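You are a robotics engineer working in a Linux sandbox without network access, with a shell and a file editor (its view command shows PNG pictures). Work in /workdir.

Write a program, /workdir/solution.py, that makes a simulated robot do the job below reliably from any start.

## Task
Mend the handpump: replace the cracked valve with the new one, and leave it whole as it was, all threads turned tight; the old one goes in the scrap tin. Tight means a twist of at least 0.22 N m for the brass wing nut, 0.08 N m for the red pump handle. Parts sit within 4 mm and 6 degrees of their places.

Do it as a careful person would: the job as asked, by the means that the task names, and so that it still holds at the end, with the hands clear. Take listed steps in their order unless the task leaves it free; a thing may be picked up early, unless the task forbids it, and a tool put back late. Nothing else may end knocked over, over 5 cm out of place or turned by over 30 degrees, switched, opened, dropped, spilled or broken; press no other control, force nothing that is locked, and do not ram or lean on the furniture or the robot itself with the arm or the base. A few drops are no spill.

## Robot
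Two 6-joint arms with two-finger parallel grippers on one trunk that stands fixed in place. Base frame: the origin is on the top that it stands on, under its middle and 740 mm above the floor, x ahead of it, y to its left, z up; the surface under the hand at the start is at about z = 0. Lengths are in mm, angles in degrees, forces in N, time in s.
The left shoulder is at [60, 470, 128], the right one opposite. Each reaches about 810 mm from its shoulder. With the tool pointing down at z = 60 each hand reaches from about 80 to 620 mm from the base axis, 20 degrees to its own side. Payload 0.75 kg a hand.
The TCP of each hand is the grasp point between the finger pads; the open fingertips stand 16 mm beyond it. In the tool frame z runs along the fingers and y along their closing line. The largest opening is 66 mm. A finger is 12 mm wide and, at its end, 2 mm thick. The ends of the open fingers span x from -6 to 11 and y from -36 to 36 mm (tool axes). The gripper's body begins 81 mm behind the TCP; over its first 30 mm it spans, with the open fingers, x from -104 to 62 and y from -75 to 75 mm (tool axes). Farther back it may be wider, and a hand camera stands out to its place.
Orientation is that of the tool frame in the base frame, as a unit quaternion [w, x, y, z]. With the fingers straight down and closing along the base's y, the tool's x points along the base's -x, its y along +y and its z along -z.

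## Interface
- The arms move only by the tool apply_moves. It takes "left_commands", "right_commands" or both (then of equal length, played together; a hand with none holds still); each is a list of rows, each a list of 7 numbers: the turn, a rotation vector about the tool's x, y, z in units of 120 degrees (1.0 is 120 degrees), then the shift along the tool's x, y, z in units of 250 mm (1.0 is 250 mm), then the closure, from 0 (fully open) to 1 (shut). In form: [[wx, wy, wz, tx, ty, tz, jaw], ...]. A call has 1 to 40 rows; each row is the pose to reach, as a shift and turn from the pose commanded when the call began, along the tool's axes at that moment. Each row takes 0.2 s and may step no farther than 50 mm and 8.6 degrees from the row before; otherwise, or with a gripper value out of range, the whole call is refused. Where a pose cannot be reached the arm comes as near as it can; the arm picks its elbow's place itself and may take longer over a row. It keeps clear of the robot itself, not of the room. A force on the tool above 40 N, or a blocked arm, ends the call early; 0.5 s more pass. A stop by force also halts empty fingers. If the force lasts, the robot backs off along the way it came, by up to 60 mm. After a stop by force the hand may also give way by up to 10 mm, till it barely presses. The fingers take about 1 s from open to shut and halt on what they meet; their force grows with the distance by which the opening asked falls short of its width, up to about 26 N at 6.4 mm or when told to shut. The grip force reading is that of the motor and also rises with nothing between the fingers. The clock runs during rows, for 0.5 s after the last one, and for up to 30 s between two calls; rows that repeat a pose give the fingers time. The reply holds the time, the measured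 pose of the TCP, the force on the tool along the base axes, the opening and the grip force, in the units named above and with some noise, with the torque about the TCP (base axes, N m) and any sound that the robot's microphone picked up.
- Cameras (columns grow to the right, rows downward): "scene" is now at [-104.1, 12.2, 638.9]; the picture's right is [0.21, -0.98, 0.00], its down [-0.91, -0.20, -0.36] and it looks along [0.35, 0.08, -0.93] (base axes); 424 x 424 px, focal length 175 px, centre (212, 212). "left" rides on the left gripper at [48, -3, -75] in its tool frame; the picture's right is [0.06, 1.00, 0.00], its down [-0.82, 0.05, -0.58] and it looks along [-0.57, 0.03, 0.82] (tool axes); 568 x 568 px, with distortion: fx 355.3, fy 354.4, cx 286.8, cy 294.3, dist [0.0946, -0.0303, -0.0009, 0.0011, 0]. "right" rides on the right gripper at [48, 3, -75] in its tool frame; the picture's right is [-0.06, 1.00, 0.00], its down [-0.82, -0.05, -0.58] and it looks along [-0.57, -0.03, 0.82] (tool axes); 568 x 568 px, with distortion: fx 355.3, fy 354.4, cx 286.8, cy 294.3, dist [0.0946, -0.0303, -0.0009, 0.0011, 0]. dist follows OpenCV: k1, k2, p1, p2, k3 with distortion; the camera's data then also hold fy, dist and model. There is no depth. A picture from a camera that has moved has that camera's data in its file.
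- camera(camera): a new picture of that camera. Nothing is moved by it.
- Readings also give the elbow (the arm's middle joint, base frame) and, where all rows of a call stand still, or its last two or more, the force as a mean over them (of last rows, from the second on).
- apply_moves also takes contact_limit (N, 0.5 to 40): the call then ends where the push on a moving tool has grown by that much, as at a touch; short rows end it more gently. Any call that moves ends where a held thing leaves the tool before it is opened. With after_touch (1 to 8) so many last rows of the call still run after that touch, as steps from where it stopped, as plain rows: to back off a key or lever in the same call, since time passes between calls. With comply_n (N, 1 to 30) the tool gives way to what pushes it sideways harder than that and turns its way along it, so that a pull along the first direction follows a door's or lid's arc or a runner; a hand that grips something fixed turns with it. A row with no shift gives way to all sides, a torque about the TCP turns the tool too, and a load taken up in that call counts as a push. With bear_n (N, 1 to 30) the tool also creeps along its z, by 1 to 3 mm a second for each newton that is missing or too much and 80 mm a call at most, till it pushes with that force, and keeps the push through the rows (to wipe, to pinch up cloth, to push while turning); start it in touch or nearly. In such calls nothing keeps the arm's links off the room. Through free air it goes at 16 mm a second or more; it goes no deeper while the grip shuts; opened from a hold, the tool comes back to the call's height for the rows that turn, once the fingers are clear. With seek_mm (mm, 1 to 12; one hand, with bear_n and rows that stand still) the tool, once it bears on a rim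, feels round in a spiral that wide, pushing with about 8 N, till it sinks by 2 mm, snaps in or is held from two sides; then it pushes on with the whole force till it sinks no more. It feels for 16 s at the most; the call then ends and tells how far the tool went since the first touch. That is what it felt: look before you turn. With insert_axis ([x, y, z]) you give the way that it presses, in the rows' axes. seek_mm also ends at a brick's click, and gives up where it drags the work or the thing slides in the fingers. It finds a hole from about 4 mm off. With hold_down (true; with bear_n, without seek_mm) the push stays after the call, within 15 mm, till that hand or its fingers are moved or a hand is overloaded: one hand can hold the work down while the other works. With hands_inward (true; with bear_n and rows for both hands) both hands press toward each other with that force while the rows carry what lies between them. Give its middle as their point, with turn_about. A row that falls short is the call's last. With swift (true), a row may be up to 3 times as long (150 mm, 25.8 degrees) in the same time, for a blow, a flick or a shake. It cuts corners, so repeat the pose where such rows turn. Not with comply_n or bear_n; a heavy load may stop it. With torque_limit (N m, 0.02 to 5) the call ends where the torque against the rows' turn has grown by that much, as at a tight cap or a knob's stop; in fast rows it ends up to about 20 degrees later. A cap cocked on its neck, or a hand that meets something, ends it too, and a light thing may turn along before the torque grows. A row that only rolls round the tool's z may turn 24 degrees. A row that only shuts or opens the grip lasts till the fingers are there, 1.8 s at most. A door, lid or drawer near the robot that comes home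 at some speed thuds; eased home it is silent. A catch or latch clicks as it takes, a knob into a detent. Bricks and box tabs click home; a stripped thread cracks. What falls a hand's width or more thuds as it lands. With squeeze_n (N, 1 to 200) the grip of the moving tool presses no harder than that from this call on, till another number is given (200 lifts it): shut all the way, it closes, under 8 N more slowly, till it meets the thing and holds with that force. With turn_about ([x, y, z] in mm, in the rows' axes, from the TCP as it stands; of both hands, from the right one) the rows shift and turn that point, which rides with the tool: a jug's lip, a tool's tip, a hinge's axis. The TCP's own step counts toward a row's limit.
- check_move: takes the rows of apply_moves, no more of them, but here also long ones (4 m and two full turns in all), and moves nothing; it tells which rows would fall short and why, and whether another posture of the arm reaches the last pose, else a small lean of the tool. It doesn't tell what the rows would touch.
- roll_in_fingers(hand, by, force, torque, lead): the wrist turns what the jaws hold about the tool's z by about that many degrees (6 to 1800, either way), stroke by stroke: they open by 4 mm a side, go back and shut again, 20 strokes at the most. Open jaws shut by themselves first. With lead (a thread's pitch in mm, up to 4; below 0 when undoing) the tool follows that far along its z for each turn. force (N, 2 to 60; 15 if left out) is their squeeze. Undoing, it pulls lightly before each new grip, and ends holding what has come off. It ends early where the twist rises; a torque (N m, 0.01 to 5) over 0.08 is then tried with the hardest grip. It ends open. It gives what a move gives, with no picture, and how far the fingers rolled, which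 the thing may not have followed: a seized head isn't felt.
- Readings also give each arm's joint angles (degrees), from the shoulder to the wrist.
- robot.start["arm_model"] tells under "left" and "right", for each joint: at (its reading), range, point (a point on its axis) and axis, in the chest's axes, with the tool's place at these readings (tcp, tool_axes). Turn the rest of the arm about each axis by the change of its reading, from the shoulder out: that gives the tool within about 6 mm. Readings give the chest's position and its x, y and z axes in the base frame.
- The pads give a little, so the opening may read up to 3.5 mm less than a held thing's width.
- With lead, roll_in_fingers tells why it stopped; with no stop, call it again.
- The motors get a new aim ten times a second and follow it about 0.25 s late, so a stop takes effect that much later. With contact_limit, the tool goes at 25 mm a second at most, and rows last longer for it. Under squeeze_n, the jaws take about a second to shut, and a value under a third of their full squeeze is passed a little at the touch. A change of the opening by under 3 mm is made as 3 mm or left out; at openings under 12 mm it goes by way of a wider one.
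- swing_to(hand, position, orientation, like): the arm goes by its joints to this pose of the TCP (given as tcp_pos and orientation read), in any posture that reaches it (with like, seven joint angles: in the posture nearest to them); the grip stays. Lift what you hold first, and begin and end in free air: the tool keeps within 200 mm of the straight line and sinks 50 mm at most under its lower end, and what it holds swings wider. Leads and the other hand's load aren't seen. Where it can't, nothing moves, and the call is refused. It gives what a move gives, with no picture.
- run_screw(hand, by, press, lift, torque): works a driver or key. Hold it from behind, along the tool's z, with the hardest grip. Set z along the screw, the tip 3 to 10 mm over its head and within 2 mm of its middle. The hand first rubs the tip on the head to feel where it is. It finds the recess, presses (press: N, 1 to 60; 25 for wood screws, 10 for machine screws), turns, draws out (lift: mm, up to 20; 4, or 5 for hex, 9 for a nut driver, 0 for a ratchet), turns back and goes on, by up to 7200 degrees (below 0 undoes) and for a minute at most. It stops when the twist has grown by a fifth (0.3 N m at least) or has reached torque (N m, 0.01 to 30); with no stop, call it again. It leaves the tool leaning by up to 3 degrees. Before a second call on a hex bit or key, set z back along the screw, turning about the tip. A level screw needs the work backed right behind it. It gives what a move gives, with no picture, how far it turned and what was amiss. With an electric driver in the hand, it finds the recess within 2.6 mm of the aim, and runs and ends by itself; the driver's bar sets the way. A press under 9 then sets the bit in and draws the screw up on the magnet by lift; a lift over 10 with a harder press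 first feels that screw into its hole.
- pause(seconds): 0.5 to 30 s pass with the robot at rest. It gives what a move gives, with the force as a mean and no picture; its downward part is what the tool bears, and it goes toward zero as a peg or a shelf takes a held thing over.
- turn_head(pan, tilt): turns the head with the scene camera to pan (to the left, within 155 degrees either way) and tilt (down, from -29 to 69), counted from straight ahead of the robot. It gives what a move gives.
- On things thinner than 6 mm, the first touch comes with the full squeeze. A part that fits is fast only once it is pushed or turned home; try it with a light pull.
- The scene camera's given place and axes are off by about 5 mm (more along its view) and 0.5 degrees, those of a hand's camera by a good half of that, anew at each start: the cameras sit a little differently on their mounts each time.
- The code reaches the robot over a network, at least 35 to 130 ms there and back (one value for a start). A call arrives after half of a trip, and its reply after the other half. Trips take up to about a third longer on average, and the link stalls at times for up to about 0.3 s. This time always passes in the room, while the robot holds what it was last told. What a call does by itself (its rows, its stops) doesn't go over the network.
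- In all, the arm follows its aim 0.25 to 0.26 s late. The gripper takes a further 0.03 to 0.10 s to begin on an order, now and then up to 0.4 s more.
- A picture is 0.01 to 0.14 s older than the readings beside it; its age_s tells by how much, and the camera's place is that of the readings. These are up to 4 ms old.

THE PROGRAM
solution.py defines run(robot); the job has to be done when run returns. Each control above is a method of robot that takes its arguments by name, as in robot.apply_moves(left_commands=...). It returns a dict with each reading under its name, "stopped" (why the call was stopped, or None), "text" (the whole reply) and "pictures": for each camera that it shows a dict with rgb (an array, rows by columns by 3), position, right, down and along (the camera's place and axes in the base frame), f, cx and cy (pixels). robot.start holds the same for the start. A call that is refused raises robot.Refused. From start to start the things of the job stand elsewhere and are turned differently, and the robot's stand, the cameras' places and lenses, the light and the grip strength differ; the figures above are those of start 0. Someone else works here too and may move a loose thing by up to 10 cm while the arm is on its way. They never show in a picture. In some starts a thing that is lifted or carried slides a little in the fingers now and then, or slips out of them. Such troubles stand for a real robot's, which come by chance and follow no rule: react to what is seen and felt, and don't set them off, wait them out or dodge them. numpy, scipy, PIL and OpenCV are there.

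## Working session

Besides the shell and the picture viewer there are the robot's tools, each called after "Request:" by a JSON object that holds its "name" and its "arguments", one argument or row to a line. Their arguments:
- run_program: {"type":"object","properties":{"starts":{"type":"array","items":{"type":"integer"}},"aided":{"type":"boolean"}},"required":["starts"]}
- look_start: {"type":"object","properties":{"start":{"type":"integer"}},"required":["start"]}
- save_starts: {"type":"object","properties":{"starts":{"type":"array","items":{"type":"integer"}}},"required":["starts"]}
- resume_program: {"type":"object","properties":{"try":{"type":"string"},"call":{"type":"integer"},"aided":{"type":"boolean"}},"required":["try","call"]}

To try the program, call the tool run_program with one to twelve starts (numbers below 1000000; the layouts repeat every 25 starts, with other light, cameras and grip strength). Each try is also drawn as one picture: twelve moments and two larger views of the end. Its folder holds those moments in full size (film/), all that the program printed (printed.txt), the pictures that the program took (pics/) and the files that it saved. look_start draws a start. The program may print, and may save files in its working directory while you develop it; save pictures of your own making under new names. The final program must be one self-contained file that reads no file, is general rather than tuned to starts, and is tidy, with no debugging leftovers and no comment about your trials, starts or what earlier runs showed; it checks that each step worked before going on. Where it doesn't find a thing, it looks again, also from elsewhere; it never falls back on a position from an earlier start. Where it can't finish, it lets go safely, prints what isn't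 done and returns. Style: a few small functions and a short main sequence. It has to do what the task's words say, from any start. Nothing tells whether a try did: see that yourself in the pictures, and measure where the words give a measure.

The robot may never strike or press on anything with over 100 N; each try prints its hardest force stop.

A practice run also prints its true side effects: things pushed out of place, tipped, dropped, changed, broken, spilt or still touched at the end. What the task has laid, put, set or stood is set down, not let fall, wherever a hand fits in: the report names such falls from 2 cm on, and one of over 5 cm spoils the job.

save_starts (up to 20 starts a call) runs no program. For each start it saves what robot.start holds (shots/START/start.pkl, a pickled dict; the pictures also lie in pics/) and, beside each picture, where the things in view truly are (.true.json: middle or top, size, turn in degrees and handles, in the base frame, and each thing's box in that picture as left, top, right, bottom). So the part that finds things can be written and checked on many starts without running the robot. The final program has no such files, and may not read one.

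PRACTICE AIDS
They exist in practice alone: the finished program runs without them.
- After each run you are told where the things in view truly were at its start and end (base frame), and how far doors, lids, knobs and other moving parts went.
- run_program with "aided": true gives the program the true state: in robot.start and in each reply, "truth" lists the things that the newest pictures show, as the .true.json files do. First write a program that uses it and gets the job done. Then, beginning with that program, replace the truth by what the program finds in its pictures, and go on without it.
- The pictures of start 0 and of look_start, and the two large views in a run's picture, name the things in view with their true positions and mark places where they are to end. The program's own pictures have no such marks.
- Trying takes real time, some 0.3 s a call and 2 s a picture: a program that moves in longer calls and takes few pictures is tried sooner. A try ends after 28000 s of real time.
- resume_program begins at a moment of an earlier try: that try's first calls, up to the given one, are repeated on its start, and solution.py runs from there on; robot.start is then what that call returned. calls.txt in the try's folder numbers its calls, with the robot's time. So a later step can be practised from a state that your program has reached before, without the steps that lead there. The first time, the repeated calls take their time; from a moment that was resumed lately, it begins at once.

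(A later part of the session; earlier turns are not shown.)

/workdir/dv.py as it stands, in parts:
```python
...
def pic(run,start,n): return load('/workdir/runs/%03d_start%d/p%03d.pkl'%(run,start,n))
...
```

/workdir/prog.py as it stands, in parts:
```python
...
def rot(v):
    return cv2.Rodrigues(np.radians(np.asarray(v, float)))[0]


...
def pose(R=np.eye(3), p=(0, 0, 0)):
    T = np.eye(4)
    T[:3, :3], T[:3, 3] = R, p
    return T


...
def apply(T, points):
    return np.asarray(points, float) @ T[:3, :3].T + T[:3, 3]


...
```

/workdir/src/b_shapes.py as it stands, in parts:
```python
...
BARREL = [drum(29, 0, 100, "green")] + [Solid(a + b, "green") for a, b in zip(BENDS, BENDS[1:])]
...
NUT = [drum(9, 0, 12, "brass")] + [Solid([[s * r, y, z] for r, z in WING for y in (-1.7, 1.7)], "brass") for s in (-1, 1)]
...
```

```bash
cd /workdir && ./lg 30 3 "see|grip |turned|tighten|STOP|TROUBLE|pull|on stud" 170 1 2 | tail -30
```

```text
446.3 c327 see right nut 0.73 [-0.1 0. 0.86 0.17 0.58 0.25] ([-0.5 -60.3 147.6] yaw 98.9 t0.1) T[nut [0, -60, 160] yaw -82.0 t0 z [148.0, 171.0]]
450.6 c331 grip right nut 16.80 [-0.16 0.15 0.43 1.07 0.71 0.38] p[0.1 -65. 167.2] side -80 lean 48 F[-0.2, -6.9, 1.3] M[-0.04, -0.02, -0.06] w16.8/32.9
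453.6 c332 turned p[5.3 -59.6 167.2] side 7 lean 49 F[-1.7, -4.2, 0.2] M[-0.16, -0.05, -0.07] w16.8/33.2
458.2 c335 see right nut 0.79 [0.04 0.11 1.02 0.42 0.11 0.55] ([-0.2 -60.3 148.2] yaw -173.0 t0.1) T[nut [0, -60, 160] yaw 4.0 t0 z [148.0, 171.0]]
461.7 c338 grip right nut 38.80 [0.09 -0.01 -0.23 -1.29 -0.38 -0.4 ] p[-0.6 -62.4 172.5] side -80 lean 48 F[-0.7, -6.5, 0.3] M[-0.07, 0.0, -0.04] w38.6/32.9
464.7 c339 turned p[2.5 -59.9 172.6] side 7 lean 48 F[-0.6, -1.3, -1.3] M[-0.44, -0.02, -0.08] w38.6/32.8
468.6 c342 see right nut 0.78 [0.09 -0.05 -1.87 0.12 -0.24 0.05] ([-0.2 -60.3 148.4] yaw -88.3 t0.1) T[nut [0, -60, 160] yaw 91.0 t0 z [149.0, 172.0]]
472.1 c345 grip right nut 16.80 [-0.28 0.03 -0.07 -0.31 0.12 0.47] p[-0.1 -64.1 169.6] side -80 lean 48 F[-0.2, -6.4, 1.8] M[-0.1, -0.03, -0.02] w16.6/32.9
475.3 c346 turned p[4.3 -59.7 169.3] side 7 lean 49 F[-1.5, -1.5, -1.9] M[-0.08, 0.06, -0.08] w16.3/33.2
479.8 c349 see right nut 0.78 [0. -0.08 -3.01 -0.21 -0.31 0.59] ([-0.4 -60.2 148.8] yaw -3.9 t0.1) T[nut [0, -60, 160] yaw 175.0 t0 z [149.0, 172.0]]
483.1 c352 grip right nut 38.80 [-0.06 0.06 -0.34 0.23 0.88 0.61] p[-0.4 -63.2 171.6] side -80 lean 48 F[0.2, -8.5, 0.3] M[-0.07, 0.01, -0.07] w38.0/33.2
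484.1 c353 STOP  3 (right hand): the held thing left the tool p[0.7 -62.5 171.1] side -59 lean 48 F[-0.9, 0.8, 0.6] M[-0.02, -0.09, -0.03] w15.9/32.7 T[nut [0, -60, 160] 
484.1 c353 TROUBLE the right nut slipped from the right hand p[0.7 -62.5 171.1] side -59 lean 48 F[-0.9, 0.8, 0.6] M[-0.02, -0.09, -0.03] w15.9/32.7
490.8 c359 see right nut 0.78 [0.03 0.01 127.03 0.57 0.06 -0.76] ([-0.3 -59.5 147.5] yaw 144.4 t0.0) T[nut [0, -60, 160] yaw 144.0 t0 z [149.0, 172.0]]
492.4 c361 see right nut 0.78 [0.11 -0.05 -0.26 -0. 0.11 0.76] ([0.1 -59.9 148.3] yaw -35.9 t0.1) T[nut [0, -60, 160] yaw 144.0 t0 z [149.0, 172.0]]
497.2 c366 grip right nut 16.80 [0.3 -0.04 0.11 -1. 0.42 -0.96] p[4.3 -63.5 168.7] side -36 lean 48 F[0.8, -0.2, 1.7] M[-0.03, -0.06, -0.04] w16.8/32.9
499.1 c367 turned p[5.6 -59.5 168.9] side 8 lean 48 F[-2.0, -6.9, -1.9] M[0.13, -0.03, -0.02] w16.8/33.4
504.1 c370 see right nut 0.73 [-0.08 0.02 -0.18 -0.37 0.3 -0.03] ([-0.4 -60.1 148.5] yaw 7.0 t0.1) T[nut [0, -60, 161] yaw -173.0 t0 z [149.0, 172.0]]
508.5 c374 grip right nut 38.80 [-0.07 -0.28 -0.07 -0.07 -0.72 1.46] p[-0.4 -62.8 170.2] side -80 lean 48 F[-1.7, -0.4, 4.7] M[0.09, 0.0, 0.03] w38.9/33.2
511.2 c375 turned p[3.1 -60. 170. ] side 7 lean 48 F[-2.3, -1.3, -2.3] M[0.16, 0.01, -0.08] w38.9/32.2
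515.2 c378 see right nut 0.78 [-0.01 0.03 0.66 -0.02 0.83 0.62] ([-0.4 -60.5 149. ] yaw 94.5 t0.0) T[nut [0, -60, 161] yaw -86.0 t0 z [149.0, 172.0]]
518.9 c381 grip right nut 16.80 [-0.15 -0.3 0.14 0. 0.23 -0.19] p[-0. -64.4 169.7] side -80 lean 48 F[-0.3, -5.1, -0.1] M[0.01, 0.04, 0.0] w16.8/33.2
521.8 c382 turned p[4.6 -59.4 169.7] side 8 lean 48 F[-2.3, -5.6, -0.3] M[0.03, 0.0, -0.07] w16.8/33.0
526.3 c385 see right nut 0.82 [-0.01 0.12 -0.87 0.63 -0.09 0.18] ([-0.2 -60.2 149.1] yaw -179.8 t0.1) T[nut [0, -60, 161] yaw -1.0 t0 z [150.0, 173.0]]
529.2 c388 grip right nut 38.80 [-0.04 0.07 0.1 -0.93 -0.21 0.92] p[-1.2 -61. 172.2] side -80 lean 48 F[-0.9, 0.7, -0.3] M[0.04, 0.04, 0.05] w37.5/33.0
532.3 c389 STOP  11 (right hand): the held thing left the tool p[-6.9 -61. 175.7] side 8 lean 49 F[3.1, 2.2, 5.2] M[-0.14, -0.16, 0.02] w2.8/33.1 T[nut [0, -60, 161] yaw 
532.3 c389 TROUBLE the right nut slipped from the right hand p[-6.9 -61. 175.7] side 8 lean 49 F[3.1, 2.2, 5.2] M[-0.14, -0.16, 0.02] w2.8/33.1
539.8 c395 see right nut 0.34 [0.02 -0. 80.96 -0.18 0.44 -5.94] ([-7.4 -61. 146.7] yaw -11.1 t0.0) T[nut [0, -60, 161] yaw 7.0 t0 z [150.0, 173.0]]
548.2 c402 TROUBLE the right hand has no way there p[30.8 -406.9 260.3] side 23 lean 1 F[0.9, -0.4, -0.7] w51.5/0.0
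548.2 c402 TROUBLE the right hand has no way there p[30.8 -406.9 260.3] side 23 lean 1 F[0.9, -0.4, -0.7] w51.5/0.0
```

```bash
cd /workdir && for s in 0 2 9 10 13 21; do ./lg 30 $s " take | place " 110 | cut -d' ' -f3- | tr '\n' ';' | sed 's/p\[[^]]*\]//g; s/(\[\([^]]*\)\][^)]*)/\1/g' | cut -c1-900; echo; done; grep -c "torque grew" runs/030_start2/log.txt; ./lg 30 2 "torque grew|turned" 120 11 12 | awk '{print $3,$(NF-1)}' | cut -c1-22 | tr '\n' ' '
```

```text
place left nut -130. 150. 0. 0.0  side 20 lean 48;place right nut 300. -250. 0. 0.0  side -90 lean 47;take piston 22  side -65 lean 55;place piston 270. -380. 0. 0.0  side -65 lean 55;take barrel 11.10  side 55 lean 21;place barrel 45. -150. 0. 8.34465e-07  side 20 lean 21;take cracked valve 6.58  side -0 lean 27;place cracked valve 195. -158. 0. 0.0  side 145 lean 27;take cracked valve 22  side -99 lean 42;take new valve 22  side 59 lean 27;take barrel 22  side 20 lean 21;take piston 22  side -64 lean 55;take piston 22  side -66 lean 55;take piston 22  side -65 lean 55;take piston 22  side -67 lean 55;

place left nut -70. 230. 0. 0.0  side -20 lean 48;place right nut 300. -250. 0. 0.0  side -90 lean 48;take piston 22  side -65 lean 55;place piston 270. -380. 0. 0.0  side -65 lean 56;take barrel 11.10  side 55 lean 21;place barrel 45. -150. 0. 0.0  side 20 lean 21;take cracked valve 6.58  side -0 lean 27;place cracked valve 195. -158. 0. 0.0  side 145 lean 27;take cracked valve 22  side -104 lean 42;take new valve 22  side 12 lean 42;place new valve 10. 150. 0. 0.0  side 100 lean 42;take new valve 22  side 123 lean 27;take barrel 22  side 23 lean 21;take piston 22  side -65 lean 55;take piston 22  side -67 lean 55;take left nut 22  side -22 lean 48;take right nut 22  side -91 lean 48;

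place left nut -70. 150. 0. 0.0  side 40 lean 48;place right nut 300. -250. 0. 0.0  side -90 lean 48;take piston 22  side -65 lean 55;place piston 270. -380. 0. 0.0  side -65 lean 56;take barrel 11.10  side 55 lean 21;place barrel 45. -150. 0. 6.0856342e-05  side 20 lean 21;take cracked valve 6.58  side -0 lean 27;place cracked valve 195. -158. 0. 0.0  side 145 lean 27;take cracked valve 22  side -105 lean 42;take new valve 15.20  side -29 lean 42;

place left nut -150. 170. 0. 0.0  side 10 lean 47;place right nut 300. -250. 0. 0.0  side -90 lean 48;take piston 22  side -65 lean 55;place piston 270. -380. 0. 0.0  side -65 lean 56;take barrel 11.10  side 55 lean 21;place barrel 45. -150. 0. 1.9609928e-05  side 20 lean 21;take cracked valve 6.58  side -0 lean 27;place cracked valve 195. -158. 0. 0.0  side 145 lean 28;take cracked valve 22  side -107 lean 42;take new valve 7.54  side 59 lean 27;take barrel 22  side 17 lean 21;

place left nut -130. 130. 0. 0.0  side 40 lean 47;place right nut 300. -250. 0. 0.0  side -90 lean 49;take piston 22  side -64 lean 55;place piston 270. -380. 0. 0.0  side -65 lean 55;take barrel 11.10  side 55 lean 21;place barrel 45. -150. 0. 3.7550926e-06  side 20 lean 21;take cracked valve 6.58  side -0 lean 27;place cracked valve 195. -158. 0. 0.0  side 145 lean 27;take cracked valve 22  side -105 lean 42;take new valve -5.77  side 1 lean 42;place new valve 10. 150. 0. 0.0  side 85 lean 42;take new valve 22  side 84 lean 27;take barrel 22  side 21 lean 21;take piston 22  side -65 lean 55;take piston 22  side -64 lean 55;take piston 22  side -64 lean 55;take piston 22  side -64 lean 55;

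place left nut -150. 170. 0. 0.0  side 30 lean 47;place right nut 300. -250. 0. 0.0  side -90 lean 47;take piston 22  side -64 lean 55;place piston 270. -380. 0. 0.0  side -65 lean 54;take barrel 11.10  side 55 lean 21;place barrel 45. -150. 0. 6.556511e-07  side 20 lean 21;take cracked valve 6.58  side -0 lean 27;place cracked valve 195. -158. 0. 0.0  side 145 lean 27;take cracked valve 22  side -105 lean 42;take new valve 22  side 31 lean 27;take barrel 22  side 20 lean 21;take piston 22  side -64 lean 55;take piston 22  side -65 lean 55;take piston 22  side -65 lean 55;take piston 22  side -65 lean 55;

4
turned 0.08] turned 0.07] turned 0.09] turned 0.07] turned 0.08] turned 0.08] turned 0.05] turned 0.07] turned 0.08] turned 0.12] turned 0.07] turned 0.09] turned 0.08] turned 0.08] turned 0.07] turned 0.07] turned 0.07] turned 0.08] turned 0.08] turned 0.07] turned 0.11] turned 0.11] turned 0.09] turned 0.11] turned 0.09] turned 0.11] turned 0.1] turned 0.09] turned 0.08] turned 0.05] STOP 6.1, turned 0.1] STOP 6.2, STOP 5.8, 
```

```bash
cd /workdir && ./lg 30 10 "see|take|TROUBLE|spot" 170 8 9 | head -12; ./lg 30 10 "place barrel|see barrel" 170 4 5 | tail -2; echo; ./lg 30 9 "see|take|TROUBLE|spot" 170 7 8 | head -12; echo; ./lg 30 0 "  down|insert|see piston" 130 9 10 | tail -32
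```

```text
1051.6 c769 take barrel 22 p[48.4 -151.9 99.2] side 17 lean 21
1056.3 c773 see barrel 0.05 [-0.01 0.11 1.32 1.22 0.11 -0.05] ([49.8 -152.4 -0.6] yaw -36.5 t0.1) T[barrel [74, -214, 50] yaw -120.0 t0 z [0.0, 100.0]]
1062.3 c777 spot barrel 0.31 0.99413437 0.84 ([478.9 -441. 0.6] yaw 113.5 t0.1) T[barrel [74, -214, 50] yaw -120.0 t0 z [0.0, 100.0]]
1062.3 c777 spot barrel 0.59 0.6837466 1.00 ([6.9 12.6 1.9] yaw 64.8 t0.3) T[barrel [74, -214, 50] yaw -120.0 t0 z [0.0, 100.0]]
1062.3 c777 spot barrel 0.59 0.8533878 1.00 ([94.1 -227.2 -1.1] yaw -63.1 t0.1) T[barrel [74, -214, 50] yaw -120.0 t0 z [0.0, 100.0]]
1065.9 c780 spot barrel 0.77 0.85964936 1.00 ([94.8 -227.5 -0.9] yaw -29.3 t0.3) T[barrel [74, -214, 50] yaw -120.0 t0 z [0.0, 100.0]]
1065.9 c780 spot barrel 0.28 0.416269 0.96 ([31.7 -4. 0. ] yaw 123.1 t0.0) T[barrel [74, -214, 50] yaw -120.0 t0 z [0.0, 100.0]]
1065.9 c780 spot barrel 0 0.46755838 0.04 ([321.4 -375.8 0. ] yaw -75.0 t0.0) T[barrel [74, -214, 50] yaw -120.0 t0 z [0.0, 100.0]]
1065.9 c780 spot barrel 0.36 0.40231764 0.85 ([262.1 163.3 0.3] yaw 39.0 t0.2) T[barrel [74, -214, 50] yaw -120.0 t0 z [0.0, 100.0]]
1065.9 c780 TROUBLE the left hand has no way there p[148. 68.4 286.3] side -110 lean 18 F[-1.1, 2.2, -2.0] w65.6/0.0
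1065.9 c780 TROUBLE the left hand has no way there p[148. 68.4 286.3] side -110 lean 18 F[-1.1, 2.2, -2.0] w65.6/0.0
1065.9 c780 TROUBLE the left hand has no way there p[148. 68.4 286.3] side -110 lean 18 F[-1.1, 2.2, -2.0] w65.6/0.0
890.4 c637 see barrel 0.95 [-1.17 0.63 2.61 -1.01 -1.88 -0.11] ([42.7 -150.2 18.6] yaw -32.7 t1.3) T[barrel [25, -136, 69] yaw -126.0 t1 z [18.0, 120.0]]
902.3 c650 see barrel 0.66 [-0.06 0.23 -2.91 -0.35 0.1 -0.54] ([48.8 -151.8 -0.5] yaw -37.8 t0.2) T[barrel [30, -137, 50] yaw -128.0 t0 z [0.0, 100.0]]

962.0 c704 take new valve 15.20 p[-111.2 227.8 24.5] side -29 lean 42
969.0 c708 see new valve 0.03 [0.01 0.01 -0.13 -0.98 0.12 0.08] ([-116.4 230.3 0.1] yaw 0.4 t0.0) T[valve [-172, 262, 11] yaw -79.0 t0 z [0.0, 21.0]]
976.1 c712 spot new valve 0.18 0.6733649 1.00 ([-539.7 138.2 0.2] yaw 0.1 t0.0) T[valve [-187, 270, 11] yaw -79.0 t0 z [0.0, 21.0]]
976.1 c712 spot new valve 0.95 0.94952154 1.00 ([-188.6 269.5 0.5] yaw -0.1 t0.0) T[valve [-187, 270, 11] yaw -79.0 t0 z [0.0, 21.0]]
976.1 c712 spot new valve 0.23 0.5800704 0.61 ([-610.4 -13.3 -0.3] yaw -0.0 t0.0) T[valve [-187, 270, 11] yaw -79.0 t0 z [0.0, 21.0]]
976.1 c712 TROUBLE the left hand has no way there p[46.2 230.3 257.6] side -179 lean 5 F[1.3, -0.7, 1.4] w39.7/0.0
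976.1 c712 TROUBLE the left hand has no way there p[46.2 230.3 257.6] side -179 lean 5 F[1.3, -0.7, 1.4] w39.7/0.0
976.1 c712 TROUBLE the left hand has no way there p[46.2 230.3 257.6] side -179 lean 5 F[1.3, -0.7, 1.4] w39.7/0.0
976.1 c712 TROUBLE the left hand has no way there p[46.2 230.3 257.6] side -179 lean 5 F[1.3, -0.7, 1.4] w39.7/0.0
take(arm, bench, bench.new)

1476.1 c1200 down 8.00 [0.57 0. 0. -0.42 0.74 -3.8 ] [-0.3, -0.1, -0.3]
1477.0 c1201 down 10.00 [0.54 -0.15 0.13 -0.57 0.61 -5.86] [0.8, -0.4, -0.7]
1477.8 c1202 down 12.00 [0.86 0.05 -0.05 -0.36 1.26 -7.5 ] [0.9, 0.0, -0.4]
1478.7 c1203 down 14.00 [0.79 -0.07 0.22 -0.92 0.51 -10.15] [-0.4, 0.9, -1.4]
1479.5 c1204 down 16.00 [0.84 0.09 0.12 -0.98 0.81 -10.73] [0.2, 0.4, -1.4]
1480.3 c1205 down 18.00 [0.7 0.26 -0.06 -0.83 0.8 -12.59] [0.4, -1.2, -1.6]
1481.2 c1206 down 20.00 [0.81 -0.16 0.1 -0.69 0.29 -14.65] [-0.7, -0.8, -0.8]
1482.0 c1207 down 22.00 [0.96 -0.22 0.18 -0.63 0.29 -17.28] [-0.4, 0.9, -1.1]
1482.8 c1208 down 24.00 [0.97 0.09 0.16 -0.4 0.69 -18.15] [0.7, -0.4, -0.7]
1483.7 c1209 down 26.00 [1.06 0.12 0. -0.91 0.7 -20.09] [-0.4, -0.3, -1.2]
1484.5 c1210 down 28.00 [0.9 0.05 0.08 -1.02 0.36 -22.16] [-0.4, 0.0, -1.5]
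1485.3 c1211 down 30.00 [0.76 0.11 -0.24 0.57 0.67 -25.68] [0.0, -0.4, -0.8]
1486.2 c1212 down 32.00 [0.78 -0.07 -0.02 -0.38 0.24 -27.73] [0.4, 0.5, -0.8]
1487.0 c1213 down 34.00 [0.78 -0.06 -0.01 -0.22 0.24 -28.61] [-0.4, 0.1, -2.4]
1487.9 c1214 down 36.00 [0.68 -0.04 -0.26 0.22 0.64 -30.96] [-0.2, -0.6, -1.7]
1488.7 c1215 down 38.00 [0.98 0.04 -0.03 -0.21 0.65 -31.81] [0.4, -0.5, -0.9]
1489.6 c1216 down 40.00 [0.87 0.13 -0.06 -0.49 0.93 -34.75] [0.0, 0.4, -0.9]
1490.5 c1217 down 42.00 [0.56 0.14 -0.03 -0.26 0.58 -36.53] [-0.9, 0.4, -1.4]
1491.3 c1218 down 44.00 [0.84 0.26 -0.24 -0.07 1.13 -39.13] [-0.8, -0.5, -1.1]
1492.2 c1219 down 46.00 [0.83 -0.15 0.23 -0.7 0.57 -41.88] [-0.3, -0.1, -0.9]
1493.0 c1220 down 48.00 [0.96 0.12 -0.18 -0.16 0.73 -43.7 ] [-0.3, 0.1, -0.9]
1493.8 c1221 down 50.00 [0.78 0.24 -0.3 0.03 0.51 -45.07] [-0.9, -0.1, -1.5]
1494.7 c1222 down 52.00 [0.74 -0.03 0.24 -1.28 -0.26 -47.33] [-1.4, -1.7, -2.5]
1495.5 c1223 down 54.00 [0.8 -0.04 -0.23 0.02 0.41 -48.88] [-0.4, -0.4, -1.3]
1496.4 c1224 down 56.00 [0.99 -0.25 0.13 -0.6 -0.01 -51.49] [0.3, 0.6, -1.9]
1497.5 c1225 down 58.00 [0.77 0.08 0.15 -0.51 -0.05 -52.77] [-0.1, 0.4, -0.6]
1498.3 c1226 down 60.00 [0.7 0.26 0.15 -0.89 0.63 -55.11] [-0.8, 0.4, -1.7]
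1499.1 c1227 down 62.00 [1.03 0.27 0.16 -1.12 0.58 -55.94] [0.3, -0.1, -1.4]
1500.1 c1228 down 2.00 [0.61 0.15 0.07 0.2 0.48 0.18] [0.0, -1.9, -1.4]
1500.9 c1229 down 4.00 [0.64 0.21 -0.2 0.45 0.62 -0.29] [0.1, 0.3, -1.8]
1501.8 c1230 down 6.00 [0.83 0.29 -0.25 0.56 0.85 -0.65] [-0.1, -1.6, 3.0]
1503.2 c1232 see piston 0.84 [0.61 -0.33 -1.36 0.1 -5.13 0.24] ([0.2 4.2 51. ] yaw 22.0 t0.7) T[piston [0, 2, 130] yaw -67.0 t0 z 
```

```bash
cd /workdir && mkdir -p bak && cp -r src bak/src_030 && python3 - <<'E'
from dv import *
# resting rolls of the lying nut and barrel
for name,shape,r in (('nut',NUT,9),('barrel',BARREL,29)):
    pts=np.vstack([s.points for s in shape[1:]])
    print(name,[(a,round(apply(pose(rot(Y*90)@rot(Z*a),Z*r),pts)[:,2].min(),1)) for a in (64,66,68,70,72,100,103,106,109)])
p=pic(30,0,60);hsv=cv2.cvtColor(p.smooth+3,cv2.COLOR_RGB2HSV);print(np.median(hsv[...,2]))
E
./lg 30 2 "  down|on stud|pull" 130 11 12 | head -14; ./lg 30 21 "  down" 110 8 9 | head -12
```

```text
nut [(64, np.float64(-1.1)), (66, np.float64(-0.5)), (68, np.float64(0.1)), (70, np.float64(0.7)), (72, np.float64(1.3)), (100, np.float64(3.9)), (103, np.float64(2.9)), (106, np.float64(2.0)), (109, np.float64(1.0))]
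barrel [(64, np.float64(31.3)), (66, np.float64(30.3)), (68, np.float64(29.3)), (70, np.float64(28.3)), (72, np.float64(27.3)), (100, np.float64(6.3)), (103, np.float64(2.8)), (106, np.float64(-0.8)), (109, np.float64(-4.3))]
91.68231
1317.1 c1123 down 2 [0. 0. -0.01 -0.13 -0.39 -2.01] [0.5, -0.6, 1.2]
1317.8 c1124 down 4 [-0.06 0.29 0.03 -0.33 0.05 -3.86] [-0.6, -0.6, 1.2]
1318.6 c1125 down 6 [0.01 0.43 0.14 -0.14 0.07 -5.37] [-0.1, 4.9, 4.9]
1319.3 c1126 down 8 [-0.25 0.18 0.16 -0.17 0.16 -5.44] [1.0, 8.9, 7.8]
1320.1 c1127 on stud ([-0.1 59.5 154.2] yaw 92.6 t0.5) T[nut [0, 60, 165] yaw -89.0 t0 z [154.0, 177.0]]
1326.6 c1129 pull 8 0.11 p[4.1 60.1 174.2] side 1 lean 49 F[-1.1, 0.2, -16.8] M[-0.17, 0.0, 0.03] w16.8/32.4 T[nut [0, 60, 165] ya
1072.9 c828 down 2.00 [-0.23 -0.23 0.24 0.61 0.18 -2.55] [-0.2, -0.2, -5.1]
1074.0 c829 down 4.00 [0.02 0.01 0.11 0.5 -0.03 -2.71] [-0.4, 1.3, -5.7]
1074.8 c830 down 6.00 [-0.17 -0.1 0.16 0.02 -0.74 -4.53] [0.7, 0.0, -4.8]
1075.7 c831 down 8.00 [-0.21 -0.12 -0.03 -0.28 -0.77 -7.04] [-0.1, -0.2, -4.1]
1076.5 c832 down 10.00 [-0.29 -0.16 0.1 0.53 -1.28 -8.05] [0.0, 0.3, -2.6]
1077.3 c833 down 12.00 [-0.58 -0.01 0.42 0.65 -2.39 -8.04] [0.0, 2.2, 2.7]
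1078.0 c834 down 14.00 [-0.73 0.04 0.43 0.46 -2.89 -8.04] [0.3, 3.4, 8.3]
1092.4 c854 down 2.00 [0.07 -0.07 0.17 0.1 0.39 -1.62] [-0.8, 0.6, -4.9]
1093.2 c855 down 4.00 [0.17 -0.02 0.16 -0.11 1.06 -3.62] [0.1, -1.2, -5.1]
1094.0 c856 down 6.00 [0.01 0.03 0.18 0. 0.44 -5.62] [-0.4, 0.1, -4.5]
1094.8 c857 down 8.00 [-0.03 -0.12 0.22 0.11 0.72 -7.65] [-0.8, -0.6, -4.8]
1095.6 c858 down 10.00 [-0.09 -0.02 0.21 0.21 0.31 -8.44] [0.1, 1.1, -0.6]
```

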